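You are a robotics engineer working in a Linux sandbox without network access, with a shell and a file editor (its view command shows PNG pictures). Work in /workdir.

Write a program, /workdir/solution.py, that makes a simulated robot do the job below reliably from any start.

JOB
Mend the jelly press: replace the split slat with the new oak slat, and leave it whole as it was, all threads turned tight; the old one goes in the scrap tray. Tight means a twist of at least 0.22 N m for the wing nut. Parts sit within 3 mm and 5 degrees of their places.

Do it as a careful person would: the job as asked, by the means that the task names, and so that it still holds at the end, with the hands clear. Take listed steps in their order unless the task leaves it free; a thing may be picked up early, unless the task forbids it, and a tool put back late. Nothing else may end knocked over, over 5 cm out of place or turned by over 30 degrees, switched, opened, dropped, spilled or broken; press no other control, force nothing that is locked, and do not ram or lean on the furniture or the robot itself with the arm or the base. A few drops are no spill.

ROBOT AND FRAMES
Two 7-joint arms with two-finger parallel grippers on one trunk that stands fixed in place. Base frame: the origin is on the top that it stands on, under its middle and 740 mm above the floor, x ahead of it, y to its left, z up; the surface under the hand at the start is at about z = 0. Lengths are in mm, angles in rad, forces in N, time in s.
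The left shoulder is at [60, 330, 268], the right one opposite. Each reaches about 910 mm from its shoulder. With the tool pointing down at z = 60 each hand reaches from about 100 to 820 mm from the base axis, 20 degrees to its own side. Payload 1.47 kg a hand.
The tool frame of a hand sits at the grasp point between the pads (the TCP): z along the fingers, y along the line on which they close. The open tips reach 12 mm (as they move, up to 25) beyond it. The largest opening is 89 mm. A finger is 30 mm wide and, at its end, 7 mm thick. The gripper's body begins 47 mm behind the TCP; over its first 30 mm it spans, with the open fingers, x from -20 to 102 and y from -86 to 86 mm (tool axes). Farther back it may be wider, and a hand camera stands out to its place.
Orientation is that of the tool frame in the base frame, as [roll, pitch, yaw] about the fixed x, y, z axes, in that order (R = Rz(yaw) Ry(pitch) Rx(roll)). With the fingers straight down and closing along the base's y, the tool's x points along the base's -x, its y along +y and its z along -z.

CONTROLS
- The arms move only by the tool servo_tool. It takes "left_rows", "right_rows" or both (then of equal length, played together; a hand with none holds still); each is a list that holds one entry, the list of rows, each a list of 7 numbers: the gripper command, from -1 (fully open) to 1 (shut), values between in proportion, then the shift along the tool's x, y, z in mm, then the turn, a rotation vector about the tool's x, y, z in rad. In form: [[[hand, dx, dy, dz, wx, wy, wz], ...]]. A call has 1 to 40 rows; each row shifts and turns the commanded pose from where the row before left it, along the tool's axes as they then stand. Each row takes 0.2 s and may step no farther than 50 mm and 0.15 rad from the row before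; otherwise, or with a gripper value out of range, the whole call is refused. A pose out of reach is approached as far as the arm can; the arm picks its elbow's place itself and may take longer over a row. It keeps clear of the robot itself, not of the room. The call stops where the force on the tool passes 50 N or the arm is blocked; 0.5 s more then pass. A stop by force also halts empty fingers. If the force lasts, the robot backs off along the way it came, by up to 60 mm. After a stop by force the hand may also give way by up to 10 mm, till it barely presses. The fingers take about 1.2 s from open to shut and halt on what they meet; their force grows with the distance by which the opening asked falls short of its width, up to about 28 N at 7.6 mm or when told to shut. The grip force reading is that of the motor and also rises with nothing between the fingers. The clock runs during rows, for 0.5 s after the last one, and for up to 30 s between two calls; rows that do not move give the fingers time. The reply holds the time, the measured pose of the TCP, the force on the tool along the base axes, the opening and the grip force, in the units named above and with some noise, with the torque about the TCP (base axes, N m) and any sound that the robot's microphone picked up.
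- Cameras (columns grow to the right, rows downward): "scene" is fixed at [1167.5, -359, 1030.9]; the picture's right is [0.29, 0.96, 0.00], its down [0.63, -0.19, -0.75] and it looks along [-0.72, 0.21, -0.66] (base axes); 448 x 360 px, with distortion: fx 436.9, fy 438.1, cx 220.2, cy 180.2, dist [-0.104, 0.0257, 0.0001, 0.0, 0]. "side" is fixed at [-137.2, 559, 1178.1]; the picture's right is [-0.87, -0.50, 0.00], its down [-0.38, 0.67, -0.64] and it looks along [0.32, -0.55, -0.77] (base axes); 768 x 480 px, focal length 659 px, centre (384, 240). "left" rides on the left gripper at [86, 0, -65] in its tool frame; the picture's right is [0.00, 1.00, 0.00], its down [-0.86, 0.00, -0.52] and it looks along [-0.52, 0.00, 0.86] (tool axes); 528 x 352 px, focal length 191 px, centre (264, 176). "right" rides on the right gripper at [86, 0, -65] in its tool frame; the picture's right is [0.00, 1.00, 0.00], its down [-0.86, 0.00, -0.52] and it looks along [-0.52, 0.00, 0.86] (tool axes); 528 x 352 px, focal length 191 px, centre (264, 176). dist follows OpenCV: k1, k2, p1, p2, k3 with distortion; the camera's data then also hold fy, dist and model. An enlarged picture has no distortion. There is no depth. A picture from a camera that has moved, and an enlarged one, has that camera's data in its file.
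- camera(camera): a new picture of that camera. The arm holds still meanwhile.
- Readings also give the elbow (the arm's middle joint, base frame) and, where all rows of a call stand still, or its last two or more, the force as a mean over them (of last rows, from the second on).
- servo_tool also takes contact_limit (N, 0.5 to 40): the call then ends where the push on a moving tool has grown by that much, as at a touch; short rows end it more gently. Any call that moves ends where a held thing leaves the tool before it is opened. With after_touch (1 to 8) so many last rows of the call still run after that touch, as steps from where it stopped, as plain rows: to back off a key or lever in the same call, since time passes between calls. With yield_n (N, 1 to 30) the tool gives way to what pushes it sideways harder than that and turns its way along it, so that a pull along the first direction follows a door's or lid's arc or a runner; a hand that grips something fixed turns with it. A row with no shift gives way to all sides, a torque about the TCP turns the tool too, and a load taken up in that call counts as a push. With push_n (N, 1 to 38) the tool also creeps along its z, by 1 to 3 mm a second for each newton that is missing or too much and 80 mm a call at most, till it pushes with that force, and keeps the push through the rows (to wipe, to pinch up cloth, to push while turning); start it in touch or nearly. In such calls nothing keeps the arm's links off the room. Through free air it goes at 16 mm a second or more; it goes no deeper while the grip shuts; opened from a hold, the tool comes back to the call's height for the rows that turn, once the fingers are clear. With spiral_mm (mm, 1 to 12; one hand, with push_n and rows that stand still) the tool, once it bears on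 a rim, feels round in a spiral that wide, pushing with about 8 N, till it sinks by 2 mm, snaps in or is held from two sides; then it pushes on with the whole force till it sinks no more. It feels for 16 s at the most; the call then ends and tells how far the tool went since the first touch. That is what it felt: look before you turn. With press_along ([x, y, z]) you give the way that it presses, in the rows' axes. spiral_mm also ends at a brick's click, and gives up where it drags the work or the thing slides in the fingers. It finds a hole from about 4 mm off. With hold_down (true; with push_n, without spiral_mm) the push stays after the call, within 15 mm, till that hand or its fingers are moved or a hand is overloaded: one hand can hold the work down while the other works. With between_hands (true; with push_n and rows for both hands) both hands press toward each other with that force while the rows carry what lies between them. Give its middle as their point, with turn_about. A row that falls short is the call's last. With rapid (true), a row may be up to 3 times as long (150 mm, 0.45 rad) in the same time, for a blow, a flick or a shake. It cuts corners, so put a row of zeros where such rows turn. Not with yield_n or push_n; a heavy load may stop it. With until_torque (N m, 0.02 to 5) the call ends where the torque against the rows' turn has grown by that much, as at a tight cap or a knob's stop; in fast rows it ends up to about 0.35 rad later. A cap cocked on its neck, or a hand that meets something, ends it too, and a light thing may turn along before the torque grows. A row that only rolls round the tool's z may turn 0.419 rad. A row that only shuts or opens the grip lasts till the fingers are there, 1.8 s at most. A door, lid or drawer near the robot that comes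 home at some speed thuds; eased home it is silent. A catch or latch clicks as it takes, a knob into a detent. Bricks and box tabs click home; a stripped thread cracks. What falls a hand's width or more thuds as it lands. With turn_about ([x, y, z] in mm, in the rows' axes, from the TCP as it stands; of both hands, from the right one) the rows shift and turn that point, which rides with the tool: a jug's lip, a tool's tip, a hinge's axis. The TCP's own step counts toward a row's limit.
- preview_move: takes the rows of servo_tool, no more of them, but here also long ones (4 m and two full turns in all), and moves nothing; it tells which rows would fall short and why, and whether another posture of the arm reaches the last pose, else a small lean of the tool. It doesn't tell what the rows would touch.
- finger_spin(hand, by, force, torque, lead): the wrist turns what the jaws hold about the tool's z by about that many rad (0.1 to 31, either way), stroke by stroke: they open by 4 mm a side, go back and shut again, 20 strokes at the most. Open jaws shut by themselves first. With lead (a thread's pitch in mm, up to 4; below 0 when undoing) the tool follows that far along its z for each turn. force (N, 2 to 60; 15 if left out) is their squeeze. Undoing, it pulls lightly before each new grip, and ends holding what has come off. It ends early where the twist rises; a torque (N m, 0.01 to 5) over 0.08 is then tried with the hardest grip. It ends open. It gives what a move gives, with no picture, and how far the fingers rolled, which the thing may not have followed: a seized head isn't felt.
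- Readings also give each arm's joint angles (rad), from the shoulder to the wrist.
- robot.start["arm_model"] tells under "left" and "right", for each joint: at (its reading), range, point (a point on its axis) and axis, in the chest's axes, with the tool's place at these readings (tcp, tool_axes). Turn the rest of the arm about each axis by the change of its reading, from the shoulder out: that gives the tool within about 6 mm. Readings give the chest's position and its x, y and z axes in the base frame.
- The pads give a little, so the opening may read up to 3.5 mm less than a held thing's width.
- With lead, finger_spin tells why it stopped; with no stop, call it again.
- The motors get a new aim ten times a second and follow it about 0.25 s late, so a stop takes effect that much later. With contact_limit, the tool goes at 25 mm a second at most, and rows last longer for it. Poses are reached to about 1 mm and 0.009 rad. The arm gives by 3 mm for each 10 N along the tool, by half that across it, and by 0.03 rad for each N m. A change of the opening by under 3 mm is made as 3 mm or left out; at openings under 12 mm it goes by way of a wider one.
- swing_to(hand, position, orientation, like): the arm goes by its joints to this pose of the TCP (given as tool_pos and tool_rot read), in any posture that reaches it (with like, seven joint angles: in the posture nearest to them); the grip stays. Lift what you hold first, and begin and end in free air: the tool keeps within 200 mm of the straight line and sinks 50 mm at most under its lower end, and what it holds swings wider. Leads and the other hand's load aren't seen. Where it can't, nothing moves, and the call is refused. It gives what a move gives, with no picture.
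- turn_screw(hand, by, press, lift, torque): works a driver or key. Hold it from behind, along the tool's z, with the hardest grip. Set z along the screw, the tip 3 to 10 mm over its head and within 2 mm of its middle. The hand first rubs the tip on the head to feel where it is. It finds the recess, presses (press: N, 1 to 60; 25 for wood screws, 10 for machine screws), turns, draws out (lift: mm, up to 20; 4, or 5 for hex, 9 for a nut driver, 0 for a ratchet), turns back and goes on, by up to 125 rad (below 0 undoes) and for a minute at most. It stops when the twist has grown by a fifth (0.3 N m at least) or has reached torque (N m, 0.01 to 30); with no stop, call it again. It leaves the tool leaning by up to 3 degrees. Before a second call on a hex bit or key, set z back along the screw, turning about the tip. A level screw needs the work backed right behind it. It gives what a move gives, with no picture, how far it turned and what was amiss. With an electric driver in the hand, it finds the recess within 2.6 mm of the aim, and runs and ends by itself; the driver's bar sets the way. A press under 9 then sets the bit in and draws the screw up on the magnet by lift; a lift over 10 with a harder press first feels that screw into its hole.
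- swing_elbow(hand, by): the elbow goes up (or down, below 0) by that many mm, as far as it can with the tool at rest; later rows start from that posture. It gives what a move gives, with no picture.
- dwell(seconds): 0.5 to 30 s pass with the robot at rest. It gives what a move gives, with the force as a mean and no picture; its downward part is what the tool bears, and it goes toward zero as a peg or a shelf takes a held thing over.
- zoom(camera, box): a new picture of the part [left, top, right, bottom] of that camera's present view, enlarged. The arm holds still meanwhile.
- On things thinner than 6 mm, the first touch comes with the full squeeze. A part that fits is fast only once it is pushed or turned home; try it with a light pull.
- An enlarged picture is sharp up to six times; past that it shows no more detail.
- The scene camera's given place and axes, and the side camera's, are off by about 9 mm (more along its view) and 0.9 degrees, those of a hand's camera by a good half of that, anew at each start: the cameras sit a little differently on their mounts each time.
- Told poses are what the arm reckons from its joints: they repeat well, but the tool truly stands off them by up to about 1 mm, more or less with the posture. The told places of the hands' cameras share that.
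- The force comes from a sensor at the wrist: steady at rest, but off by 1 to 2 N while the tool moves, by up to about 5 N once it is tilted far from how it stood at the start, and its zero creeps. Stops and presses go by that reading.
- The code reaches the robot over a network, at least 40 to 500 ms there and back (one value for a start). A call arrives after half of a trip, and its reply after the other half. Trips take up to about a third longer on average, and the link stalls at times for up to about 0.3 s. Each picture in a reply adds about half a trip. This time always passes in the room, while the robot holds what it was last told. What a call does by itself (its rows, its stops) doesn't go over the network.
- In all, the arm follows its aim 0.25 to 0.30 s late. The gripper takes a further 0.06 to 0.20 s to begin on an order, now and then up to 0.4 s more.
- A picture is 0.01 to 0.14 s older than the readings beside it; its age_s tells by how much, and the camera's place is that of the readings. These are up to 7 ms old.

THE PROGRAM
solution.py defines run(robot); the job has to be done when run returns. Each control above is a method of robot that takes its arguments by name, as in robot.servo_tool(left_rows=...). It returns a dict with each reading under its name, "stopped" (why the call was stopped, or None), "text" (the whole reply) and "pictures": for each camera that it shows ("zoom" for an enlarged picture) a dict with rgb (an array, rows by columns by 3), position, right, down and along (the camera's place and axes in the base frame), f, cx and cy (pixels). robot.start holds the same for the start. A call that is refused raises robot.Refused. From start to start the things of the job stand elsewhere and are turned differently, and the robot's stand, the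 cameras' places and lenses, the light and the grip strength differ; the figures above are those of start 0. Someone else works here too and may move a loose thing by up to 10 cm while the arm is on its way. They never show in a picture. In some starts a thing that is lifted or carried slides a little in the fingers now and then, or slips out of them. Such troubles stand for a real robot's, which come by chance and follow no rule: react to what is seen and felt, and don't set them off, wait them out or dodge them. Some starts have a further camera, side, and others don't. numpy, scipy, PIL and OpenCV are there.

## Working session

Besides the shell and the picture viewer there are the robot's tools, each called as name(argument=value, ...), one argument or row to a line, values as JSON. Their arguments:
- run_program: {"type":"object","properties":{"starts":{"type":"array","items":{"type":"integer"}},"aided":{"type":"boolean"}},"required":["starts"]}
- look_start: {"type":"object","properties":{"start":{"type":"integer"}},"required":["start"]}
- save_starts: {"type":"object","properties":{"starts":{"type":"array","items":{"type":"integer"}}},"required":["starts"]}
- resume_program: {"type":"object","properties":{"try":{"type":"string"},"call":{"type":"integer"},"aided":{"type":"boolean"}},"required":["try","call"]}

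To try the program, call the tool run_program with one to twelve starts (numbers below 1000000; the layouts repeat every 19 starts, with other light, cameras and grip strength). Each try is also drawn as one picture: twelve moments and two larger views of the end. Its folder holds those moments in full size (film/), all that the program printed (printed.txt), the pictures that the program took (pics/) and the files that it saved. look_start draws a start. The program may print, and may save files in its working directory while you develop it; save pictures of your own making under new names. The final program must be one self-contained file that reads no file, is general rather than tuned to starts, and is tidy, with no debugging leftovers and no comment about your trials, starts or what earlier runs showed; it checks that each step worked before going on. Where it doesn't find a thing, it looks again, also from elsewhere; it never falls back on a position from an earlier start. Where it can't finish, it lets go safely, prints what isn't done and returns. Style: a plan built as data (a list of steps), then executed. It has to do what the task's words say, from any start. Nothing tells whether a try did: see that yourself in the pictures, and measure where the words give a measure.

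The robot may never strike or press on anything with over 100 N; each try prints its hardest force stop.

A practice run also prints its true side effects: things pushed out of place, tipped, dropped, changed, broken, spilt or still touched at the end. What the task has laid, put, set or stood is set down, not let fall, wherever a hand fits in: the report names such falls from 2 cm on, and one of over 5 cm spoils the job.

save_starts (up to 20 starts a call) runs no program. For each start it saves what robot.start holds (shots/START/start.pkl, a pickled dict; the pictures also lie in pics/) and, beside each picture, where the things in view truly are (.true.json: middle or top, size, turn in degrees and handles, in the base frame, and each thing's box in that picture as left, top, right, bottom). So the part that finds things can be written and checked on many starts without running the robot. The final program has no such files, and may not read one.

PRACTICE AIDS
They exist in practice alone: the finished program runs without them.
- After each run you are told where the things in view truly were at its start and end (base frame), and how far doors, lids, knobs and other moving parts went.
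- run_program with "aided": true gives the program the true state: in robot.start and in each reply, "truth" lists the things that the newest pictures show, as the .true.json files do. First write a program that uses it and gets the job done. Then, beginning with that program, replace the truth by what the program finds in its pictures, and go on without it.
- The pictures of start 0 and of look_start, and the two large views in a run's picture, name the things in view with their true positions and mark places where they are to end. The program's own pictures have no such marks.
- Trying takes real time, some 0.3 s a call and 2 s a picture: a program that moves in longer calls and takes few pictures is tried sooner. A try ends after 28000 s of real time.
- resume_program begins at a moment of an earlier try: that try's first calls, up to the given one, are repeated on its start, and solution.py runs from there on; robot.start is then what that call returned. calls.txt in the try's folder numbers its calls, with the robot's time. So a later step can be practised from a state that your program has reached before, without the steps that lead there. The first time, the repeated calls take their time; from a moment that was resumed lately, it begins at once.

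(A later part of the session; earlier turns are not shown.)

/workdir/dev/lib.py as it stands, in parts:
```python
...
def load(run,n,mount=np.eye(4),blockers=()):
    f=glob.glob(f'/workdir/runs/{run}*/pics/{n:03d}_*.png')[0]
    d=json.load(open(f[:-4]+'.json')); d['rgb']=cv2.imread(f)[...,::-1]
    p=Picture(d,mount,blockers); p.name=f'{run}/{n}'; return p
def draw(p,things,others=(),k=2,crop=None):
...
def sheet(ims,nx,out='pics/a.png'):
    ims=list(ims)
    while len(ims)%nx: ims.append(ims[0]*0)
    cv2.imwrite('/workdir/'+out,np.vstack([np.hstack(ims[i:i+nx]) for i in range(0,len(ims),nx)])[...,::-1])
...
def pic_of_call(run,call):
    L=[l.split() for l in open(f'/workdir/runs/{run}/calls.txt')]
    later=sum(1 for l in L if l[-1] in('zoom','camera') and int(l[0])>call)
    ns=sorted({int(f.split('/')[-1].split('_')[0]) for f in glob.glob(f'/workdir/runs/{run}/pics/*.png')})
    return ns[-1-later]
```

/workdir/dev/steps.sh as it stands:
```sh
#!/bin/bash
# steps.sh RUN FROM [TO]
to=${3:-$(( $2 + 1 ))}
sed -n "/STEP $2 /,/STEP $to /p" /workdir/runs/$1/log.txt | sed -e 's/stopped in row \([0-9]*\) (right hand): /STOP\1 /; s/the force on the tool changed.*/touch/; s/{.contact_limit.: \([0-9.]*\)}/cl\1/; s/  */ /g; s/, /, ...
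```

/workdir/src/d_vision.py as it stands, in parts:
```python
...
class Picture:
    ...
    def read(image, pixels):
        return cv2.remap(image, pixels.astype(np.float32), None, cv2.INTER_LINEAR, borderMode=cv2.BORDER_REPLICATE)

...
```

run_program(
  starts=[34,36,37,20,26,29,35,19,21,25,28,30],
  aided=true,
)

```text
start 34: the program ran to its end; ended at 988 s after 605 calls; force stops 0; side effects: none; picture: runs/022_start34/film.png
truly, at the start (base frame, mm): jelly press base middle [318.0, 62.0, 109.0], turned -143.0 degrees; oak slat middle [245.0, -305.0, 52.0], turned -91.0 degrees; oak slat middle [274.0, 47.0, 68.0], turned -71.0 degrees; oak slat middle [291.0, 24.0, 68.0], turned -35.0 degrees; oak slat middle [319.0, 16.0, 68.0], turned 1.0 degrees; oak slat middle [345.0, 25.0, 68.0], turned 37.0 degrees; oak slat middle [362.0, 49.0, 68.0], turned 73.0 degrees; cage hoop middle [318.0, 62.0, 104.0], turned -143.0 degrees; filling collar middle [318.0, 62.0, 123.0], turned -143.0 degrees; press yoke middle [318.0, 62.0, 183.0], turned -143.0 degrees; wing nut middle [387.0, 115.0, 202.0], turned -143.0 degrees; wing nut middle [248.0, 10.0, 202.0], turned -143.0 degrees; scrap tray inside top [354.0, -291.0, 16.0], turned -92.0 degrees
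truly, at the end (base frame, mm): jelly press base middle [316.0, 61.0, 109.0], turned -143.0 degrees; oak slat middle [289.0, 98.0, 68.0], turned 37.0 degrees; oak slat middle [273.0, 46.0, 68.0], turned -71.0 degrees; oak slat middle [290.0, 23.0, 68.0], turned -35.0 degrees; oak slat middle [317.0, 15.0, 68.0], turned 1.0 degrees; oak slat middle [344.0, 24.0, 68.0], turned 37.0 degrees; oak slat middle [360.0, 47.0, 68.0], turned 73.0 degrees; oak slat middle [360.0, 76.0, 68.0], turned 109.0 degrees; oak slat middle [343.0, 99.0, 68.0], turned 145.0 degrees; oak slat middle [316.0, 107.0, 68.0], turned -179.0 degrees; cage hoop middle [316.0, 61.0, 104.0], turned -144.0 degrees; filling collar middle [316.0, 60.0, 123.0], turned -144.0 degrees; press yoke middle [316.0, 61.0, 183.0], turned -143.0 degrees; wing nut middle [386.0, 113.0, 202.0], turned 112.0 degrees; wing nut middle [247.0, 9.0, 202.0], turned -62.0 degrees; split slat middle [350.0, -293.0, 27.0], turned -100.0 degrees

start 36: the program ran to its end; ended at 192 s after 108 calls; force stops 0; side effects: jp nut0 is still touched; picture: runs/022_start36/film.png
truly, at the start (base frame, mm): jelly press base middle [299.0, 126.0, 109.0], turned -114.0 degrees; oak slat middle [203.0, -156.0, 52.0], turned -93.0 degrees; oak slat middle [254.0, 116.0, 68.0], turned -78.0 degrees; oak slat middle [269.0, 92.0, 68.0], turned -42.0 degrees; oak slat middle [323.0, 86.0, 68.0], turned 30.0 degrees; oak slat middle [341.0, 108.0, 68.0], turned 66.0 degrees; oak slat middle [344.0, 136.0, 68.0], turned 102.0 degrees; oak slat middle [330.0, 160.0, 68.0], turned 138.0 degrees; oak slat middle [304.0, 172.0, 68.0], turned 174.0 degrees; oak slat middle [276.0, 166.0, 68.0], turned -150.0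 degrees; cage hoop middle [299.0, 126.0, 104.0], turned -114.0 degrees; filling collar middle [299.0, 126.0, 123.0], turned -114.0 degrees; press yoke middle [299.0, 126.0, 183.0], turned -114.0 degrees; wing nut middle [334.0, 206.0, 202.0], turned -114.0 degrees; wing nut middle [264.0, 46.0, 202.0], turned -114.0 degrees; split slat middle [257.0, 145.0, 68.0], turned -114.0 degrees
truly, at the end (base frame, mm): jelly press base middle [299.0, 126.0, 109.0], turned -114.0 degrees; oak slat middle [203.0, -156.0, 52.0], turned -93.0 degrees; oak slat middle [254.0, 116.0, 68.0], turned -78.0 degrees; oak slat middle [269.0, 92.0, 68.0], turned -42.0 degrees; oak slat middle [323.0, 86.0, 68.0], turned 30.0 degrees; oak slat middle [341.0, 107.0, 68.0], turned 66.0 degrees; oak slat middle [344.0, 136.0, 68.0], turned 102.0 degrees; oak slat middle [330.0, 160.0, 68.0], turned 138.0 degrees; oak slat middle [304.0, 172.0, 68.0], turned 174.0 degrees; oak slat middle [276.0, 166.0, 68.0], turned -150.0 degrees; cage hoop middle [299.0, 126.0, 104.0], turned -114.0 degrees; filling collar middle [299.0, 126.0, 123.0], turned -114.0 degrees; press yoke middle [299.0, 126.0, 183.0], turned -114.0 degrees; wing nut middle [241.0, 237.0, 237.0], turned 57.0 degrees; wing nut middle [264.0, 46.0, 202.0], turned -114.0 degrees; split slat middle [257.0, 144.0, 68.0], turned -114.0 degrees
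first wing nut: the arm was held up on its way
first wing nut: the arm was held up on its way
first wing nut: the arm was held up on its way
Stopped: the arm was held up on its way. Not done: take off the first wing nut; take off the second wing nut; take off the yoke; take off the collar; take off the hoop; find the split slat; lay the split slat in the scrap tray; put in the new slat; put the hoop back; put the collar back; put the yoke back; start the second wing nut; tighten the second wing nut; start the first wing nut; tighten the first wing nut

start 37: the program ran to its end; ended at 63 s after 25 calls; force stops 0; side effects: none; picture: runs/022_start37/film.png
truly, at the start (base frame, mm): jelly press base middle [350.0, 89.0, 109.0], turned -111.0 degrees; oak slat middle [296.0, -70.0, 52.0], turned -87.0 degrees; oak slat middle [306.0, 77.0, 68.0], turned -75.0 degrees; oak slat middle [347.0, 43.0, 68.0], turned -3.0 degrees; oak slat middle [375.0, 50.0, 68.0], turned 33.0 degrees; oak slat middle [393.0, 72.0, 68.0], turned 69.0 degrees; oak slat middle [395.0, 101.0, 68.0], turned 105.0 degrees; oak slat middle [353.0, 135.0, 68.0], turned 177.0 degrees; oak slat middle [325.0, 128.0, 68.0], turned -147.0 degrees; cage hoop middle [350.0, 89.0, 104.0], turned -111.0 degrees; filling collar middle [350.0, 89.0, 123.0], turned -111.0 degrees; press yoke middle [350.0, 89.0, 183.0], turned -111.0 degrees; wing nut middle [382.0, 170.0, 202.0], turned -111.0 degrees; wing nut middle [318.0, 8.0, 202.0], turned -111.0 degrees; split slat middle [307.0, 106.0, 68.0], turned -111.0 degrees; scrap tray inside top [411.0, -127.0, 16.0], turned -87.0 degrees
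truly, at the end (base frame, mm): jelly press base middle [350.0, 89.0, 109.0], turned -111.0 degrees; oak slat middle [296.0, -70.0, 52.0], turned -87.0 degrees; oak slat middle [306.0, 77.0, 68.0], turned -75.0 degrees; oak slat middle [321.0, 54.0, 68.0], turned -39.0 degrees; oak slat middle [347.0, 43.0, 68.0], turned -3.0 degrees; oak slat middle [375.0, 50.0, 68.0], turned 33.0 degrees; oak slat middle [393.0, 72.0, 68.0], turned 69.0 degrees; oak slat middle [395.0, 101.0, 68.0], turned 105.0 degrees; oak slat middle [353.0, 135.0, 68.0], turned 177.0 degrees; oak slat middle [325.0, 128.0, 68.0], turned -147.0 degrees; cage hoop middle [350.0, 89.0, 104.0], turned -111.0 degrees; filling collar middle [350.0, 89.0, 123.0], turned -111.0 degrees; press yoke middle [350.0, 89.0, 183.0], turned -111.0 degrees; wing nut middle [382.0, 170.0, 202.0], turned -111.0 degrees; wing nut middle [318.0, 8.0, 202.0], turned -111.0 degrees; split slat middle [307.0, 106.0, 68.0], turned -111.0 degrees
Stopped: the arm was held up on its way. Not done: find the new slat; keep the way into the tray free; take off the first wing nut; take off the second wing nut; take off the yoke; take off the collar; take off the hoop; find the split slat; lay the split slat in the scrap tray; put in the new slat; put the hoop back; put the collar back; put the yoke back; start the second wing nut; tighten the second wing nut; start the first wing nut; tighten the first wing nut

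start 20: the program ran to its end; ended at 1011 s after 606 calls; force stops 0; side effects: none; picture: runs/022_start20/film.png
truly, at the start (base frame, mm): jelly press base middle [375.0, -82.0, 109.0], turned -113.0 degrees; oak slat middle [311.0, -332.0, 52.0], turned -89.0 degrees; oak slat middle [331.0, -92.0, 68.0], turned -77.0 degrees; oak slat middle [345.0, -117.0, 68.0], turned -41.0 degrees; oak slat middle [371.0, -128.0, 68.0], turned -5.0 degrees; oak slat middle [399.0, -122.0, 68.0], turned 31.0 degrees; oak slat middle [418.0, -100.0, 68.0], turned 67.0 degrees; oak slat middle [420.0, -72.0, 68.0], turned 103.0 degrees; oak slat middle [406.0, -47.0, 68.0], turned 139.0 degrees; oak slat middle [379.0, -36.0, 68.0], turned 175.0 degrees; oak slat middle [352.0, -43.0, 68.0], turned -149.0 degrees; cage hoop middle [375.0, -82.0, 104.0], turned -113.0 degrees; filling collar middle [375.0, -82.0, 123.0], turned -113.0 degrees; press yoke middle [375.0, -82.0, 183.0], turned -113.0 degrees; wing nut middle [410.0, -2.0, 202.0], turned -113.0 degrees; wing nut middle [341.0, -162.0, 202.0], turned -113.0 degrees
truly, at the end (base frame, mm): jelly press base middle [377.0, -81.0, 109.0], turned -113.0 degrees; oak slat middle [335.0, -62.0, 68.0], turned 67.0 degrees; oak slat middle [332.0, -91.0, 68.0], turned -77.0 degrees; oak slat middle [373.0, -127.0, 68.0], turned -5.0 degrees; oak slat middle [400.0, -120.0, 68.0], turned 31.0 degrees; oak slat middle [419.0, -99.0, 68.0], turned 67.0 degrees; oak slat middle [422.0, -71.0, 68.0], turned 103.0 degrees; oak slat middle [407.0, -46.0, 68.0], turned 139.0 degrees; oak slat middle [381.0, -35.0, 68.0], turned 175.0 degrees; oak slat middle [353.0, -41.0, 68.0], turned -149.0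 degrees; cage hoop middle [377.0, -80.0, 104.0], turned -112.0 degrees; filling collar middle [377.0, -81.0, 123.0], turned -111.0 degrees; press yoke middle [378.0, -80.0, 183.0], turned -113.0 degrees; wing nut middle [411.0, -1.0, 202.0], turned -77.0 degrees; wing nut middle [342.0, -161.0, 202.0], turned 86.0 degrees; split slat middle [434.0, -314.0, 27.0], turned -153.0 degrees

start 26: the program ran to its end; ended at 1106 s after 606 calls; force stops 0; side effects: none; picture: runs/022_start26/film.png
truly, at the start (base frame, mm): jelly press base middle [371.0, 90.0, 109.0], turned -77.0 degrees; oak slat middle [274.0, -224.0, 52.0], turned -96.0 degrees; oak slat middle [341.0, 56.0, 68.0], turned -41.0 degrees; oak slat middle [367.0, 45.0, 68.0], turned -5.0 degrees; oak slat middle [395.0, 51.0, 68.0], turned 31.0 degrees; oak slat middle [416.0, 101.0, 68.0], turned 103.0 degrees; oak slat middle [375.0, 136.0, 68.0], turned 175.0 degrees; oak slat middle [348.0, 130.0, 68.0], turned -149.0 degrees; oak slat middle [329.0, 108.0, 68.0], turned -113.0 degrees; cage hoop middle [371.0, 90.0, 104.0], turned -77.0 degrees; filling collar middle [371.0, 90.0, 123.0], turned -77.0 degrees; press yoke middle [371.0, 90.0, 183.0], turned -77.0 degrees; wing nut middle [352.0, 175.0, 202.0], turned -77.0 degrees; wing nut middle [391.0, 6.0, 202.0], turned -77.0 degrees; split slat middle [326.0, 80.0, 68.0], turned -77.0 degrees; scrap tray inside top [379.0, -298.0, 16.0], turned -96.0 degrees
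truly, at the end (base frame, mm): jelly press base middle [370.0, 90.0, 109.0], turned -77.0 degrees; oak slat middle [325.0, 79.0, 68.0], turned 103.0 degrees; oak slat middle [340.0, 55.0, 68.0], turned -41.0 degrees; oak slat middle [366.0, 44.0, 68.0], turned -5.0 degrees; oak slat middle [393.0, 50.0, 68.0], turned 31.0 degrees; oak slat middle [412.0, 72.0, 68.0], turned 67.0 degrees; oak slat middle [415.0, 100.0, 68.0], turned 103.0 degrees; oak slat middle [400.0, 124.0, 68.0], turned 139.0 degrees; oak slat middle [374.0, 135.0, 68.0], turned 175.0 degrees; oak slat middle [346.0, 129.0, 68.0], turned -149.0 degrees; oak slat middle [328.0, 108.0, 68.0], turned -113.0 degrees; cage hoop middle [370.0, 90.0, 104.0], turned -78.0 degrees; filling collar middle [370.0, 89.0, 123.0], turned -77.0 degrees; press yoke middle [371.0, 89.0, 183.0], turned -77.0 degrees; wing nut middle [351.0, 174.0, 202.0], turned 120.0 degrees; wing nut middle [389.0, 5.0, 202.0], turned 103.0 degrees

start 29: the program ran to its end; ended at 1133 s after 616 calls; force stops 0; side effects: none; picture: runs/022_start29/film.png
truly, at the start (base frame, mm): jelly press base middle [228.0, -81.0, 109.0], turned -65.0 degrees; oak slat middle [222.0, -375.0, 52.0], turned -87.0 degrees; oak slat middle [205.0, -121.0, 68.0], turned -29.0 degrees; oak slat middle [233.0, -126.0, 68.0], turned 7.0 degrees; oak slat middle [259.0, -115.0, 68.0], turned 43.0 degrees; oak slat middle [273.0, -90.0, 68.0], turned 79.0 degrees; oak slat middle [270.0, -62.0, 68.0], turned 115.0 degrees; oak slat middle [251.0, -41.0, 68.0], turned 151.0 degrees; oak slat middle [223.0, -35.0, 68.0], turned -173.0 degrees; oak slat middle [197.0, -47.0, 68.0], turned -137.0 degrees; oak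 slat middle [183.0, -72.0, 68.0], turned -101.0 degrees; cage hoop middle [228.0, -81.0, 104.0], turned -65.0 degrees; filling collar middle [228.0, -81.0, 123.0], turned -65.0 degrees; press yoke middle [228.0, -81.0, 183.0], turned -65.0 degrees; wing nut middle [192.0, -2.0, 202.0], turned -65.0 degrees; wing nut middle [264.0, -160.0, 202.0], turned -65.0 degrees
truly, at the end (base frame, mm): jelly press base middle [227.0, -79.0, 109.0], turned -66.0 degrees; oak slat middle [186.0, -97.0, 68.0], turned -65.0 degrees; oak slat middle [205.0, -119.0, 68.0], turned -30.0 degrees; oak slat middle [258.0, -113.0, 68.0], turned 42.0 degrees; oak slat middle [272.0, -88.0, 68.0], turned 78.0 degrees; oak slat middle [269.0, -60.0, 68.0], turned 114.0 degrees; oak slat middle [250.0, -39.0, 68.0], turned 150.0 degrees; oak slat middle [222.0, -33.0, 68.0], turned -173.0 degrees; oak slat middle [196.0, -45.0, 68.0], turned -138.0 degrees; oak slat middle [182.0, -70.0, 68.0], turned -102.0 degrees; cage hoop middle [227.0, -79.0, 104.0], turned -65.0 degrees; filling collar middle [228.0, -79.0, 123.0], turned -65.0 degrees; press yoke middle [228.0, -79.0, 183.0], turned -66.0 degrees; wing nut middle [191.0, 0.0, 202.0], turned 126.0 degrees; wing nut middle [263.0, -158.0, 202.0], turned 98.0 degrees; split slat middle [328.0, -352.0, 27.0], turned 52.0 degrees

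start 35: the program ran to its end; ended at 1030 s after 622 calls; force stops 0; side effects: none; picture: runs/022_start35/film.png
truly, at the start (base frame, mm): jelly press base middle [391.0, -127.0, 109.0], turned -101.0 degrees; oak slat middle [328.0, -351.0, 52.0], turned -90.0 degrees; oak slat middle [350.0, -146.0, 68.0], turned -65.0 degrees; oak slat middle [369.0, -167.0, 68.0], turned -29.0 degrees; oak slat middle [397.0, -172.0, 68.0], turned 7.0 degrees; oak slat middle [423.0, -161.0, 68.0], turned 43.0 degrees; oak slat middle [436.0, -136.0, 68.0], turned 79.0 degrees; oak slat middle [433.0, -107.0, 68.0], turned 115.0 degrees; oak slat middle [414.0, -87.0, 68.0], turned 151.0 degrees; oak slat middle [386.0, -81.0, 68.0], turned -173.0 degrees; oak slat middle [360.0, -93.0, 68.0], turned -137.0 degrees; cage hoop middle [391.0, -127.0, 104.0], turned -101.0 degrees; filling collar middle [391.0, -127.0, 123.0], turned -101.0 degrees; press yoke middle [391.0, -127.0, 183.0], turned -101.0 degrees; wing nut middle [408.0, -41.0, 202.0], turned -101.0 degrees; wing nut middle [374.0, -212.0, 202.0], turned -101.0 degrees
truly, at the end (base frame, mm): jelly press base middle [392.0, -126.0, 109.0], turned -101.0 degrees; oak slat middle [347.0, -117.0, 68.0], turned 79.0 degrees; oak slat middle [350.0, -145.0, 68.0], turned -65.0 degrees; oak slat middle [369.0, -166.0, 68.0], turned -29.0 degrees; oak slat middle [397.0, -172.0, 68.0], turned 7.0 degrees; oak slat middle [423.0, -160.0, 68.0], turned 43.0 degrees; oak slat middle [437.0, -135.0, 68.0], turned 79.0 degrees; oak slat middle [433.0, -107.0, 68.0], turned 115.0 degrees; oak slat middle [414.0, -86.0, 68.0], turned 151.0 degrees; oak slat middle [386.0, -80.0, 68.0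], turned -173.0 degrees; oak slat middle [360.0, -92.0, 68.0], turned -138.0 degrees; cage hoop middle [392.0, -126.0, 104.0], turned -101.0 degrees; filling collar middle [393.0, -126.0, 123.0], turned -101.0 degrees; press yoke middle [393.0, -126.0, 183.0], turned -101.0 degrees; wing nut middle [409.0, -41.0, 202.0], turned 98.0 degrees; wing nut middle [375.0, -211.0, 202.0], turned -101.0 degrees

start 19: the program ran to its end; ended at 1168 s after 619 calls; force stops 0; side effects: none; picture: runs/022_start19/film.png
truly, at the start (base frame, mm): jelly press base middle [295.0, 53.0, 109.0], turned -115.0 degrees; oak slat middle [253.0, -267.0, 52.0], turned -89.0 degrees; oak slat middle [249.0, 44.0, 68.0], turned -79.0 degrees; oak slat middle [289.0, 7.0, 68.0], turned -7.0 degrees; oak slat middle [317.0, 12.0, 68.0], turned 29.0 degrees; oak slat middle [301.0, 98.0, 68.0], turned 173.0 degrees; oak slat middle [273.0, 93.0, 68.0], turned -151.0 degrees; cage hoop middle [295.0, 53.0, 104.0], turned -115.0 degrees; filling collar middle [295.0, 53.0, 123.0], turned -115.0 degrees; press yoke middle [295.0, 53.0, 183.0], turned -115.0 degrees; wing nut middle [332.0, 131.0, 202.0], turned -115.0 degrees; wing nut middle [257.0, -26.0, 202.0], turned -115.0 degrees; split slat middle [253.0, 73.0, 68.0], turned -115.0 degrees; scrap tray inside top [346.0, -180.0, 16.0], turned 95.0 degrees; scrap tray middle [346.0, -180.0, 25.0], turned 95.0 degrees; press board middle [310.0, -66.0, 14.0], turned -89.0 degrees
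truly, at the end (base frame, mm): jelly press base middle [296.0, 53.0, 109.0], turned -116.0 degrees; oak slat middle [255.0, 73.0, 68.0], turned 65.0 degrees; oak slat middle [251.0, 45.0, 68.0], turned -80.0 degrees; oak slat middle [341.0, 61.0, 68.0], turned 101.0 degrees; oak slat middle [328.0, 86.0, 68.0], turned 136.0 degrees; oak slat middle [302.0, 99.0, 68.0], turned 172.0 degrees; oak slat middle [274.0, 94.0, 68.0], turned -151.0 degrees; cage hoop middle [296.0, 54.0, 104.0], turned -116.0 degrees; filling collar middle [296.0, 53.0, 123.0], turned -115.0 degrees; press yoke middle [296.0, 53.0, 183.0], turned -115.0 degrees; wing nut middle [333.0, 132.0, 202.0], turned 116.0 degrees; wing nut middle [258.0, -25.0, 202.0], turned 114.0 degrees; split slat middle [325.0, -179.0, 20.0], turned 44.0 degrees; scrap tray inside top [347.0, -180.0, 16.0], turned 95.0 degrees; press board middle [310.0, -66.0, 14.0], turned -89.0 degrees; scrap tray middle [347.0, -180.0, 25.0], turned 95.0 degrees

start 21: the program ran to its end; ended at 1000 s after 573 calls; force stops 0; side effects: none; picture: runs/022_start21/film.png
truly, at the start (base frame, mm): jelly press base middle [289.0, -9.0, 109.0], turned -111.0 degrees; oak slat middle [196.0, -220.0, 52.0], turned -94.0 degrees; oak slat middle [245.0, -21.0, 68.0], turned -75.0 degrees; oak slat middle [260.0, -45.0, 68.0], turned -39.0 degrees; oak slat middle [286.0, -55.0, 68.0], turned -3.0 degrees; oak slat middle [314.0, -48.0, 68.0], turned 33.0 degrees; oak slat middle [332.0, -26.0, 68.0], turned 69.0 degrees; oak slat middle [334.0, 3.0, 68.0], turned 105.0 degrees; oak slat middle [292.0, 37.0, 68.0], turned 177.0 degrees; oak slat middle [264.0, 30.0, 68.0], turned -147.0 degrees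; cage hoop middle [289.0, -9.0, 104.0], turned -111.0 degrees; filling collar middle [289.0, -9.0, 123.0], turned -111.0 degrees; press yoke middle [289.0, -9.0, 183.0], turned -111.0 degrees; wing nut middle [321.0, 72.0, 202.0], turned -111.0 degrees; wing nut middle [257.0, -90.0, 202.0], turned -111.0 degrees; split slat middle [246.0, 8.0, 68.0], turned -111.0 degrees
truly, at the end (base frame, mm): jelly press base middle [288.0, -10.0, 109.0], turned -111.0 degrees; oak slat middle [245.0, 7.0, 68.0], turned 69.0 degrees; oak slat middle [244.0, -21.0, 68.0], turned -76.0 degrees; oak slat middle [259.0, -46.0, 68.0], turned -39.0 degrees; oak slat middle [286.0, -56.0, 68.0], turned -3.0 degrees; oak slat middle [313.0, -49.0, 68.0], turned 33.0 degrees; oak slat middle [331.0, -27.0, 68.0], turned 69.0 degrees; oak slat middle [333.0, 1.0, 68.0], turned 105.0 degrees; oak slat middle [291.0, 36.0, 68.0], turned 176.0 degrees; oak slat middle [263.0, 29.0, 68.0], turned -148.0 degrees; cage hoop middle [289.0, -10.0, 104.0], turned -112.0 degrees; filling collar middle [289.0, -11.0, 123.0], turned -111.0 degrees; press yoke middle [289.0, -10.0, 183.0], turned -111.0 degrees; wing nut middle [312.0, 123.0, 23.0], turned 55.0 degrees; wing nut middle [256.0, -91.0, 202.0], turned 106.0 degrees; split slat middle [308.0, -230.0, 27.0], turned 165.0 degrees
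first wing nut: the arm was held up on its way
first wing nut: the arm was held up on its way
first wing nut: the arm was held up on its way
Stopped: the arm was held up on its way. Not done: start the first wing nut; tighten the first wing nut

start 25: the program ran to its end; ended at 412 s after 245 calls; force stops 0; side effects: jp hoop is still touched; picture: runs/022_start25/film.png
truly, at the start (base frame, mm): jelly press base middle [237.0, -73.0, 109.0], turned -87.0 degrees; oak slat middle [205.0, -235.0, 52.0], turned -90.0 degrees; oak slat middle [201.0, -101.0, 68.0], turned -51.0 degrees; oak slat middle [225.0, -117.0, 68.0], turned -15.0 degrees; oak slat middle [253.0, -116.0, 68.0], turned 21.0 degrees; oak slat middle [275.0, -98.0, 68.0], turned 57.0 degrees; oak slat middle [283.0, -70.0, 68.0], turned 93.0 degrees; oak slat middle [273.0, -44.0, 68.0], turned 129.0 degrees; oak slat middle [249.0, -28.0, 68.0], turned 165.0 degrees; oak slat middle [221.0, -30.0, 68.0], turned -159.0 degrees; oak slat middle [198.0, -47.0, 68.0], turned -123.0 degrees; cage hoop middle [237.0, -73.0, 104.0], turned -87.0 degrees; filling collar middle [237.0, -73.0, 123.0], turned -87.0 degrees; press yoke middle [237.0, -73.0, 183.0], turned -87.0 degrees; wing nut middle [233.0, 14.0, 202.0], turned -87.0 degrees; wing nut middle [241.0, -159.0, 202.0], turned -87.0 degrees
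truly, at the end (base frame, mm): jelly press base middle [237.0, -73.0, 109.0], turned -87.0 degrees; oak slat middle [205.0, -235.0, 52.0], turned -90.0 degrees; oak slat middle [201.0, -102.0, 68.0], turned -51.0 degrees; oak slat middle [225.0, -118.0, 68.0], turned -15.0 degrees; oak slat middle [253.0, -116.0, 68.0], turned 21.0 degrees; oak slat middle [276.0, -98.0, 68.0], turned 57.0 degrees; oak slat middle [283.0, -71.0, 68.0], turned 93.0 degrees; oak slat middle [273.0, -45.0, 68.0], turned 129.0 degrees; oak slat middle [249.0, -29.0, 68.0], turned 165.0 degrees; oak slat middle [221.0, -30.0, 68.0], turned -159.0 degrees; oak slat middle [199.0, -48.0, 68.0], turned -123.0 degrees; cage hoop middle [238.0, -73.0, 308.0], turned -87.0 degrees; filling collar middle [193.0, 191.0, 30.0], turned -28.0 degrees; press yoke middle [313.0, 59.0, 70.0], turned -90.0 degrees; wing nut middle [230.0, 106.0, 23.0], turned 95.0 degrees; wing nut middle [337.0, -192.0, 23.0], turned -86.0 degrees
Stopped: row 8 steps farther than a row can; nothing moved. Not done: take off the hoop; find the split slat; lay the split slat in the scrap tray; put in the new slat; put the hoop back; put the collar back; put the yoke back; start the second wing nut; tighten the second wing nut; start the first wing nut; tighten the first wing nut

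start 28: the program ran to its end; ended at 1078 s after 641 calls; force stops 0; side effects: none; picture: runs/022_start28/film.png
truly, at the start (base frame, mm): jelly press base middle [294.0, 107.0, 109.0], turned -113.0 degrees; oak slat middle [251.0, -208.0, 52.0], turned -85.0 degrees; oak slat middle [250.0, 96.0, 68.0], turned -77.0 degrees; oak slat middle [291.0, 61.0, 68.0], turned -5.0 degrees; oak slat middle [318.0, 68.0, 68.0], turned 31.0 degrees; oak slat middle [337.0, 89.0, 68.0], turned 67.0 degrees; oak slat middle [339.0, 117.0, 68.0], turned 103.0 degrees; oak slat middle [325.0, 142.0, 68.0], turned 139.0 degrees; oak slat middle [298.0, 153.0, 68.0], turned 175.0 degrees; oak slat middle [271.0, 146.0, 68.0], turned -149.0 degrees; cage hoop middle [294.0, 107.0, 104.0], turned -113.0 degrees; filling collar middle [294.0, 107.0, 123.0], turned -113.0 degrees; press yoke middle [294.0, 107.0, 183.0], turned -113.0 degrees; wing nut middle [328.0, 187.0, 202.0], turned -113.0 degrees; wing nut middle [261.0, 27.0, 202.0], turned -113.0 degrees; split slat middle [252.0, 125.0, 68.0], turned -113.0 degrees
truly, at the end (base frame, mm): jelly press base middle [294.0, 107.0, 109.0], turned -113.0 degrees; oak slat middle [251.0, 125.0, 68.0], turned -113.0 degrees; oak slat middle [249.0, 97.0, 68.0], turned -78.0 degrees; oak slat middle [289.0, 61.0, 68.0], turned -5.0 degrees; oak slat middle [317.0, 68.0, 68.0], turned 31.0 degrees; oak slat middle [336.0, 89.0, 68.0], turned 67.0 degrees; oak slat middle [338.0, 117.0, 68.0], turned 103.0 degrees; oak slat middle [324.0, 142.0, 68.0], turned 139.0 degrees; oak slat middle [297.0, 153.0, 68.0], turned 175.0 degrees; oak slat middle [270.0, 147.0, 68.0], turned -149.0 degrees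; cage hoop middle [294.0, 107.0, 104.0], turned -112.0 degrees; filling collar middle [294.0, 107.0, 123.0], turned -112.0 degrees; press yoke middle [294.0, 108.0, 183.0], turned -113.0 degrees; wing nut middle [328.0, 187.0, 202.0], turned 117.0 degrees; wing nut middle [259.0, 27.0, 202.0], turned -60.0 degrees; split slat middle [380.0, -150.0, 27.0], turned -143.0 degrees

start 30: the program ran to its end; ended at 1061 s after 604 calls; force stops 0; side effects: none; picture: runs/022_start30/film.png
truly, at the start (base frame, mm): jelly press base middle [349.0, -18.0, 109.0], turned -72.0 degrees; oak slat middle [310.0, -172.0, 52.0], turned -90.0 degrees; oak slat middle [321.0, -55.0, 68.0], turned -36.0 degrees; oak slat middle [348.0, -64.0, 68.0], turned 0.0 degrees; oak slat middle [375.0, -56.0, 68.0], turned 36.0 degrees; oak slat middle [392.0, -33.0, 68.0], turned 72.0 degrees; oak slat middle [392.0, -4.0, 68.0], turned 108.0 degrees; oak slat middle [376.0, 19.0, 68.0], turned 144.0 degrees; oak slat middle [305.0, -4.0, 68.0], turned -108.0 degrees; cage hoop middle [349.0, -18.0, 104.0], turned -72.0 degrees; filling collar middle [349.0, -18.0, 123.0], turned -72.0 degrees; press yoke middle [349.0, -18.0, 183.0], turned -72.0 degrees; wing nut middle [322.0, 65.0, 202.0], turned -72.0 degrees; wing nut middle [375.0, -101.0, 202.0], turned -72.0 degrees; split slat middle [305.0, -32.0, 68.0], turned -72.0 degrees; scrap tray inside top [422.0, -233.0, 16.0], turned -90.0 degrees
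truly, at the end (base frame, mm): jelly press base middle [349.0, -18.0, 109.0], turned -73.0 degrees; oak slat middle [305.0, -32.0, 68.0], turned -73.0 degrees; oak slat middle [322.0, -55.0, 68.0], turned -37.0 degrees; oak slat middle [349.0, -64.0, 68.0], turned -1.0 degrees; oak slat middle [376.0, -55.0, 68.0], turned 36.0 degrees; oak slat middle [393.0, -33.0, 68.0], turned 71.0 degrees; oak slat middle [393.0, -4.0, 68.0], turned 107.0 degrees; oak slat middle [377.0, 19.0, 68.0], turned 144.0 degrees; oak slat middle [350.0, 28.0, 68.0], turned 179.0 degrees; oak slat middle [323.0, 19.0, 68.0], turned -144.0 degrees; oak slat middle [306.0, -3.0, 68.0], turned -109.0 degrees; cage hoop middle [349.0, -17.0, 104.0], turned -72.0 degrees; filling collar middle [350.0, -18.0, 123.0], turned -73.0 degrees; press yoke middle [349.0, -19.0, 183.0], turned -73.0 degrees; wing nut middle [323.0, 65.0, 202.0], turned 115.0 degrees; wing nut middle [376.0, -101.0, 202.0], turned 98.0 degrees
```

```bash
cd /workdir; for r in 36 37 21 25; do echo == $r; tail -12 runs/022_start$r/log.txt | grep -v TRUE| sed 's/  */ /g' | cut -c1-230; done; grep -h SEATED runs/022*/log.txt | sed 's/  */ /g' | sort -k3,4 | cut -c1-100; grep -h "measure_held" runs/022*/log.txt | sed 's/  */ /g' | awk '{z=$(NF-1); gsub(/\]/,"",z); if (z=="") z=$(NF-2); if (z+0<-1.6) print}'
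```

```text
== 36
 101 t182 n1 g1.00 [334.3 205.3 226.4] J7 2.65 F [0.4, 0.3, 0.1] Tz -0.03 w 16.1 
 102 t184 n8 g1.00 [334.4 205.6 227.3] J7 -0.32 F [0.1, 0.5, -0.1] Tz 0.01 w 16.1 
 103 t185 n4 g1.00 [334.4 205.3 231.1] J7 -0.32 F [-0.1, 0.3, -0.5] Tz 0.0 w 16.1 {'contact_limit': 3} 
 104 t186 n2 g1.00 [334. 205.6 243.6] J7 -0.31 F [0.3, 0.2, -0.1] Tz 0.0 w 16.1 
 105 t189 n10 g1.00 [240.6 237.2 254.5] J7 -0.02 F [0.1, 0.2, -0.3] Tz -0.01 w 16.1 ['right hand out of reach, approached as far as the arm can: row 5 (row 5: the arm would meet the other arm; short by 33.0 mm and 0.0 rad)']
 105 TROUBLE the arm was held up on its way
 106 t190 n7 g1.00 [240.9 237.2 254.2] J7 -0.02 F [0.2, 0.2, -0.2] Tz -0.01 w 16.1 ['right hand out of reach, approached as far as the arm can: row 2 (row 2: the arm would meet the other arm; short by 33.0 mm and 0.0 rad)']
 106 TROUBLE the arm was held up on its way
 107 t191 n7 g1.00 [240.9 237.2 254.2] J7 -0.02 F [0.0, 0.1, -0.2] Tz -0.01 w 16.1 ['right hand out of reach, approached as far as the arm can: row 2 (row 2: the arm would meet the other arm; short by 33.0 mm and 0.0 rad)']
 107 TROUBLE the arm was held up on its way
 108 t192 n2 g1.00 [240.9 237.2 254.2] J7 -0.02 F [0.1, 0.3, -0.3] Tz -0.01 w 16.1 ['right hand out of reach, approached as far as the arm can: row 1 (row 1: the arm would meet the other arm; short by 38.0 mm and 0.0 rad)']
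 108 === END
== 37
 20 === STEP 1 find the new slat
 21 t48 n32 g-1.00 [353. -38.3 330.4] J7 -1.90 F [0.3, 0.4, 0.0] Tz 0.0 w 88.9 
 22 t49 n1 g-1.00 [353. -38.2 330.3] J7 -1.91 F [0.1, 0.4, -0.4] Tz 0.0 w 88.9 
 23 FIT search new slat 0.50 60 [205.5 19.96 -0. ] y86.05 t0.00 d 0.8s
 24 t62 n11 g-1.00 [338.9 253.8 329.9] J7 -1.93 F [0.2, -0.1, 0.0] Tz 0.0 w 88.9 ['right hand out of reach, approached as far as the arm can: row 9 (row 9: the arm is stretched; short by 10.0 mm and 0.017 rad)']
 25 t63 n1 g-1.00 [338.6 253.5 330.3] J7 -1.93 F [0.3, 0.4, 0.1] Tz 0.0 w 88.9 
 25 === END
== 21
 562 t982 n6 g-0.03 [364.3 149.2 330.3] J7 -0.59 F [-0.8, 0.1, -0.6] Tz 0.01 w 45.6 
 563 t986 n18 g-0.03 [299.8 79.6 430.6] J7 -2.62 F [-0.4, -0.5, -0.5] Tz -0.01 w 45.6 
 565 t988 n1 g-0.03 [299.6 79.8 430.3] J7 -2.62 F [0.1, -0.2, -0.3] Tz 0.0 w 45.6 
 566 t990 n9 g-0.03 [ 298.3 -260.4 430.6] J7 -1.78 F [-0.1, -0.1, -0.1] Tz 0.01 w 45.6 
 567 FIT search first wing nut 0.23 161 [530.56 342.25 0. ] y-57.20 t0.00 d [166.21 192.88 -12. ] 0.5s
 568 t993 n1 g-0.03 [ 298.5 -259.9 430.6] J7 -1.78 F [-0.1, -0.1, -0.2] Tz 0.01 w 45.6 
 569 t995 n4 g-0.03 [ 380. -120.4 431.3] J7 -2.12 F [0.0, -0.4, -0.9] Tz 0.0 w 45.6 
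 571 t996 n1 g-0.03 [ 379.4 -120.5 431.2] J7 -2.12 F [-0.2, -0.3, -0.6] Tz 0.0 w 45.6 
 572 t999 n9 g-0.03 [349.6 136.4 430.6] J7 -2.40 F [-0.4, -0.7, -0.5] Tz -0.01 w 45.6 ['right hand out of reach, approached as far as the arm can: row 7 (row 7: the arm is stretched; short by 8.0 mm and 0.017 rad)']
 572 TROUBLE the arm was held up on its way
 573 t1000 n1 g-0.03 [349.6 136.7 429.4] J7 -2.40 F [-0.1, -0.2, -0.5] Tz 0.0 w 45.6 
 573 === END
== 25
 234 t401 n12 g0.15 [191.3 -74.7 163.7] J7 -0.61 F [0.0, 0.1, 0.0] Tz 0.01 w 37.9 {'contact_limit': 8} 
 235 t402 n1 g0.15 [191.4 -74.7 164. ] J7 -0.61 F [-0.1, 0.2, -0.1] Tz 0.01 w 37.9 
 236 FIT fit_near hoop 0.88 191 [237.68 -72.42 96.37] y-86.92 t0.08 d [-0.32 0.4 0.36] 0.1s
 237 t403 n1 g0.15 [191.1 -75. 144.1] J7 -0.61 F [-0.4, 0.5, 0.0] Tz 0.0 w 37.9 
 238 t404 n1 g0.15 [190.3 -74.3 142.9] J7 -0.61 F [-0.2, 0.3, 0.1] Tz 0.01 w 37.9 
 239 t404 n1 g0.15 [191.2 -74.8 144. ] J7 -0.61 F [-0.2, 0.1, -0.1] Tz 0.0 w 37.9 
 240 t405 n1 g0.15 [191.2 -74.8 144. ] J7 -0.61 F [-0.1, 0.2, 0.0] Tz 0.01 w 37.9 
 241 t407 n6 g0.15 [190.4 -75.2 126.1] J7 -0.61 F [-0.1, 0.2, 0.2] Tz 0.01 w 37.9 {'contact_limit': 5} 
 242 t408 n1 g1.00 [190.3 -75.2 126.1] J7 -0.61 F [-0.4, 0.2, 0.1] Tz 0.03 w 19.2 
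 243 t410 n7 g1.00 [190.6 -74.8 153.9] J7 -0.61 F [-0.3, 0.4, -2.4] Tz 0.01 w 19.2 {'contact_limit': 15} 
 245 t412 n5 g1.00 [190.6 -74.9 329. ] J7 -0.61 F [-0.1, 0.1, -2.2] Tz 0.0 w 18.8 
 245 === END
 389 SEATED collar 0.8654434250764526 [0.3 1.39 0.47] y0.00 t0.22
 364 SEATED collar 0.8704819277108434 [-0.37 0.3 0.21] y-0.00 t0.08
 342 SEATED collar 0.8715596330275229 [-0.18 0.6 0.52] y0.00 t0.10
 361 SEATED collar 0.8761329305135952 [0.04 0.76 0.36] y-0.00 t0.09
 357 SEATED collar 0.8823529411764706 [ 0.32 0.63 -0.3 ] y0.00 t0.16
 342 SEATED collar 0.8895705521472392 [-0.19 0.79 0.17] y0.00 t0.05
 392 SEATED collar 0.8895705521472392 [-0.08 0.69 -0.03] y-0.00 t0.07
 357 SEATED collar 0.896969696969697 [0.26 0.72 0.77] y-0.00 t0.14
 357 SEATED collar 0.899390243902439 [ 1.23 0.97 -0.23] y0.00 t0.18
 603 SEATED first wing nut 0.8050314465408805 [ 0.09 0.19 -0.21] y20.51 t0.33
 604 SEATED first wing nut 0.8 [ 0.62 0.33 -0.22] y19.97 t0.44
 605 SEATED first wing nut 0.8303030303030303 [-0.34 0.02 0.34] y19.80 t0.15
 605 SEATED first wing nut 0.83125 [-0.46 0.5 -0.13] y20.40 t0.33
 615 SEATED first wing nut 0.79375 [-0.83 -0.12 0.01] y20.01 t0.63
 618 SEATED first wing nut 0.8481012658227848 [ 0.22 0.23 -0.11] y20.54 t0.24
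 621 SEATED first wing nut 0.85625 [-0.22 -0.39 -0.07] y20.02 t0.16
 640 SEATED first wing nut 0.8238993710691824 [ 0.15 -0.38 -0.06] y20.75 t0.27
 366 SEATED hoop 0.8820754716981132 [-0.27 0.05 -0.27] y-0.00 t0.10
 331 SEATED hoop 0.8867924528301887 [-0.77 -0.56 -0.11] y0.00 t0.04
 364 SEATED hoop 0.8888888888888888 [-0.93 0.18 -0.06] y0.00 t0.16
 336 SEATED hoop 0.893719806763285 [-0.18 0.13 -0. ] y-0.00 t0.15
 331 SEATED hoop 0.8947368421052632 [-0.3 0.6 -0.43] y0.00 t0.09
 318 SEATED hoop 0.9 [-1. -0.15 0.18] y-0.00 t0.16
 330 SEATED hoop 0.9024390243902439 [-0.28 -0.49 0.07] y-0.00 t0.19
 337 SEATED hoop 0.9047619047619048 [-1.03 0.54 -0.21] y0.00 t0.16
 317 SEATED hoop 0.9339622641509434 [-0.47 0.77 0.18] y-0.00 t0.02
 293 SEATED new slat 0.8653846153846154 [-0.47 -0.23 0.38] y0.16 t0.47
 295 SEATED new slat 0.8557692307692307 [-0.17 -0.39 0.31] y0.28 t0.51
 305 SEATED new slat 0.8301886792452831 [0.03 0.23 0.83] y-0.33 t0.36
 306 SEATED new slat 0.8503401360544217 [ 0.12 -0.21 0.81] y-0.55 t0.52
 307 SEATED new slat 0.8490566037735849 [-0.04 -0.3 0.49] y-0.34 t0.25
 311 SEATED new slat 0.8317757009345794 [-0.16 0.08 0.61] y0.06 t0.43
 311 SEATED new slat 0.85 [-0.3 -0.1 0.49] y0.02 t0.48
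 339 SEATED new slat 0.8691588785046729 [-0.11 0.45 0.57] y-0.32 t0.13
 340 SEATED new slat 0.7663551401869159 [ 0.08 -0.28 0.61] y-0.11 t0.21
 489 SEATED second wing nut 0.8525641025641025 [-0.26 0.79 -0.69] y20.53 t0.30
 491 SEATED second wing nut 0.8260869565217391 [ 0.39 0.1 -0.27] y19.85 t0.76
 492 SEATED second wing nut 0.823170731707317 [ 0.64 -0.49 -0. ] y20.67 t0.73
 493 SEATED second wing nut 0.8553459119496856 [ 0.12 -0.77 0. ] y20.69 t0.49
 496 SEATED second wing nut 0.8633540372670807 [-0.02 -0.64 -0.39] y20.68 t0.75
 502 SEATED second wing nut 0.8653846153846154 [ 0.1 0.68 -0.44] y20.36 t0.19
 510 SEATED second wing nut 0.8601398601398601 [ 0.69 0.81 -1.11] y20.57 t0.66
 527 SEATED second wing nut 0.8633540372670807 [ 0.1 -0.69 -0.25] y21.26 t0.72
 530 SEATED second wing nut 0.8427672955974843 [-0.25 -0.18 -0.4 ] y20.01 t0.05
 381 SEATED yoke 0.6419213973799127 [ 0.33 -0.37 0.53] y-0.03 t0.26
 383 SEATED yoke 0.6645021645021645 [-0.01 -0.37 -0.98] y-0.31 t0.44
 416 SEATED yoke 0.7111111111111111 [-1.02 -0.03 -0.38] y-0.18 t0.15
 392 SEATED yoke 0.7195652173913043 [-0.01 -0.1 -0.13] y-0.10 t0.19
 366 SEATED yoke 0.7207792207792207 [-0.62 0.06 -0.37] y-0.08 t0.16
 416 SEATED yoke 0.722707423580786 [-0.21 0.29 0.49] y-0.03 t0.31
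 385 SEATED yoke 0.7318681318681318 [0.09 0.18 0.6 ] y-0.00 t0.22
 382 SEATED yoke 0.7336244541484717 [ 0.63 0.25 -0.77] y-0.26 t0.22
 367 SEATED yoke 0.7363834422657952 [-0.03 0.32 -0.29] y0.08 t0.07
 379 FIT measure_held collar 0.61 221 [286.74 -9.82 129.58] y-111.32 t1.39 d [-1.46 0.5 -4.6 ] 0.1s
```

```bash
cd /workdir && W=200 dev/steps.sh 022_start21 16 | head -30; grep -n "TRUE wing nut" runs/022_start21/log.txt; ls runs/022_start21/fit_05*
```

```text
 527 === STEP 16 start the first wing nut
 528 t915 n12 g-0.03 [363.1 150.1 143.4] J7 -0.46 F [-0.4,-0.2,-0.6] Tz 0.02 w 45.6 
 529 t918 n12 g-0.03 [363.5 149.8 84.2] J7 -0.49 F [-0.4,-0.1,-0.7] Tz 0.01 w 45.6 cl8 
 530 t919 n1 g-0.03 [363.4 149.9 84.5] J7 -0.49 F [-0.1,-0.1,-0.4] Tz 0.01 w 45.6 
 531 FIT fit_near first wing nut 0.00 0 [0. 0. 0.] y0.00 t0.00 d [-364.36 -149.37 -12. ] 0.1s
 531 FIT fit_near first wing nut 0.00 0 [0. 0. 0.] y0.00 t0.00 d [-364.36 -149.37 -12. ] 0.2s
 532 t922 n6 g-0.03 [362.5 150.1 329.7] J7 -0.37 F [-0.4,0.1,-0.8] Tz 0.01 w 45.6 
 533 t926 n18 g-0.03 [299.2 80.5 429.5] J7 -2.52 F [-0.2,0.1,-0.7] Tz 0.0 w 45.6 
 535 t927 n1 g-0.03 [299.3 80.5 429.9] J7 -2.52 F [-0.1,0.1,-0.5] Tz -0.01 w 45.6 
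 536 t931 n9 g-0.03 [ 301.4 -259.5 430.5] J7 -2.04 F [0.0,0.2,-0.5] Tz 0.01 w 45.6 
 537 FIT search first wing nut 0.24 160 [530.81 343.23 0. ] y-58.09 t0.00 d [166.45 193.87 -12. ] 0.3s
 538 t933 n1 g-0.03 [ 301.4 -259.5 430.5] J7 -2.04 F [0.1,0.2,-0.7] Tz 0.01 w 45.6 
 539 t935 n4 g-0.03 [ 379.9 -120. 430.7] J7 -2.35 F [-0.1,0.1,-0.7] Tz 0.0 w 45.6 
 541 t937 n1 g-0.03 [ 380.5 -119. 430.5] J7 -2.36 F [-0.1,-0.1,-0.6] Tz 0.01 w 45.6 
 542 t940 n9 g-0.03 [348.9 137.1 429.5] J7 -2.49 F [-0.1,-0.3,-0.6] Tz 0.0 w 45.6 ['right hand out of reach,approached as far as the arm can: row 7 (row 7: the arm is stretched; short by 9.0 mm and 0.
 542 TROUBLE the arm was held up on its way
 543 t945 n25 g-0.03 [363.9 149.1 144.1] J7 -0.61 F [-0.1,0.0,-0.1] Tz 0.0 w 45.6 
 544 t948 n12 g-0.03 [363.9 149.2 84.6] J7 -0.65 F [-0.6,-0.1,-0.5] Tz 0.0 w 45.6 cl8 
 545 t949 n1 g-0.03 [363.8 149.3 84.5] J7 -0.65 F [-0.3,-0.4,-0.5] Tz 0.0 w 45.6 
 546 FIT fit_near first wing nut 0.00 0 [0. 0. 0.] y0.00 t0.00 d [-364.36 -149.37 -12. ] 0.1s
 546 FIT fit_near first wing nut 0.00 0 [0. 0. 0.] y0.00 t0.00 d [-364.36 -149.37 -12. ] 0.2s
 547 t952 n6 g-0.03 [363.7 148.9 330.7] J7 -0.50 F [0.0,-0.1,-0.8] Tz 0.0 w 45.6 
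 548 t956 n18 g-0.03 [299.2 79.9 430.7] J7 -2.58 F [-0.3,-0.1,-0.6] Tz 0.0 w 45.6 
 550 t958 n1 g-0.03 [299.4 79.8 430.7] J7 -2.58 F [-0.1,-0.2,-0.6] Tz 0.0 w 45.6 
 551 t960 n9 g-0.03 [ 297.8 -260.3 429.8] J7 -1.87 F [0.0,0.3,-0.9] Tz 0.01 w 45.6 
 552 FIT search first wing nut 0.23 162 [531.91 315.01 -0. ] y80.18 t0.00 d [167.55 165.64 -12. ] 0.6s
 553 t963 n1 g-0.03 [ 298.4 -260.5 429.7] J7 -1.87 F [0.1,0.2,-0.4] Tz 0.01 w 45.6 
 554 t965 n4 g-0.03 [ 379.4 -121.2 430.7] J7 -2.22 F [-0.1,-0.3,-0.3] Tz 0.0 w 45.6 
 556 t967 n1 g-0.03 [ 378.4 -120.6 430.4] J7 -2.21 F [0.0,-0.3,-0.7] Tz 0.0 w 45.6 
 557 t970 n9 g-0.03 [349.1 135.9 430. ] J7 -2.54 F [-0.5,-0.1,-0.7] Tz 0.01 w 45.6 ['right hand out of reach,approached as far as the arm can: row 7 (row 7: the arm is stretched; short by 9.0 mm and 0
26:  20       TRUE wing nut (321.0, 72.0, 202.0) -111.0 0
27:  20       TRUE wing nut (258.0, -90.0, 202.0) -111.0 0
141: 129       TRUE wing nut (365.0, 149.0, 23.0) 51.0 0
142: 129       TRUE wing nut (257.0, -91.0, 202.0) -111.0 0
255: 236       TRUE wing nut (356.0, -138.0, 23.0) 74.0 0
313: 285       TRUE wing nut (312.0, 123.0, 23.0) 55.0 0
374: 339       TRUE wing nut (357.0, -138.0, 23.0) 74.0 0
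488: 436       TRUE wing nut (257.0, -91.0, 209.0) 140.0 0
585: 527       TRUE wing nut (256.0, -91.0, 202.0) 106.0 0
runs/022_start21/fit_0527_0.jpg
runs/022_start21/fit_0537_0.jpg
runs/022_start21/fit_0537_1.jpg
runs/022_start21/fit_0552_0.jpg
runs/022_start21/fit_0552_1.jpg
runs/022_start21/fit_0567_0.jpg
runs/022_start21/fit_0567_1.jpg
```

```bash
cd /workdir && cat > /tmp/t.py <<'E'
exec(open('dev/lib.py').read())
run='022_start21'
L=[l.split() for l in open(f'/workdir/runs/{run}/calls.txt')]
calls=[int(l[0]) for l in L if l[-1] in('zoom','camera')][-12:]
print(calls)
ims=[draw(load(run,pic_of_call(run,c)),[],k=1) for c in calls[:6]]
sheet(ims,3)
E
python /tmp/t.py
```

```text
[531, 534, 537, 540, 546, 549, 552, 555, 561, 564, 567, 570]
```

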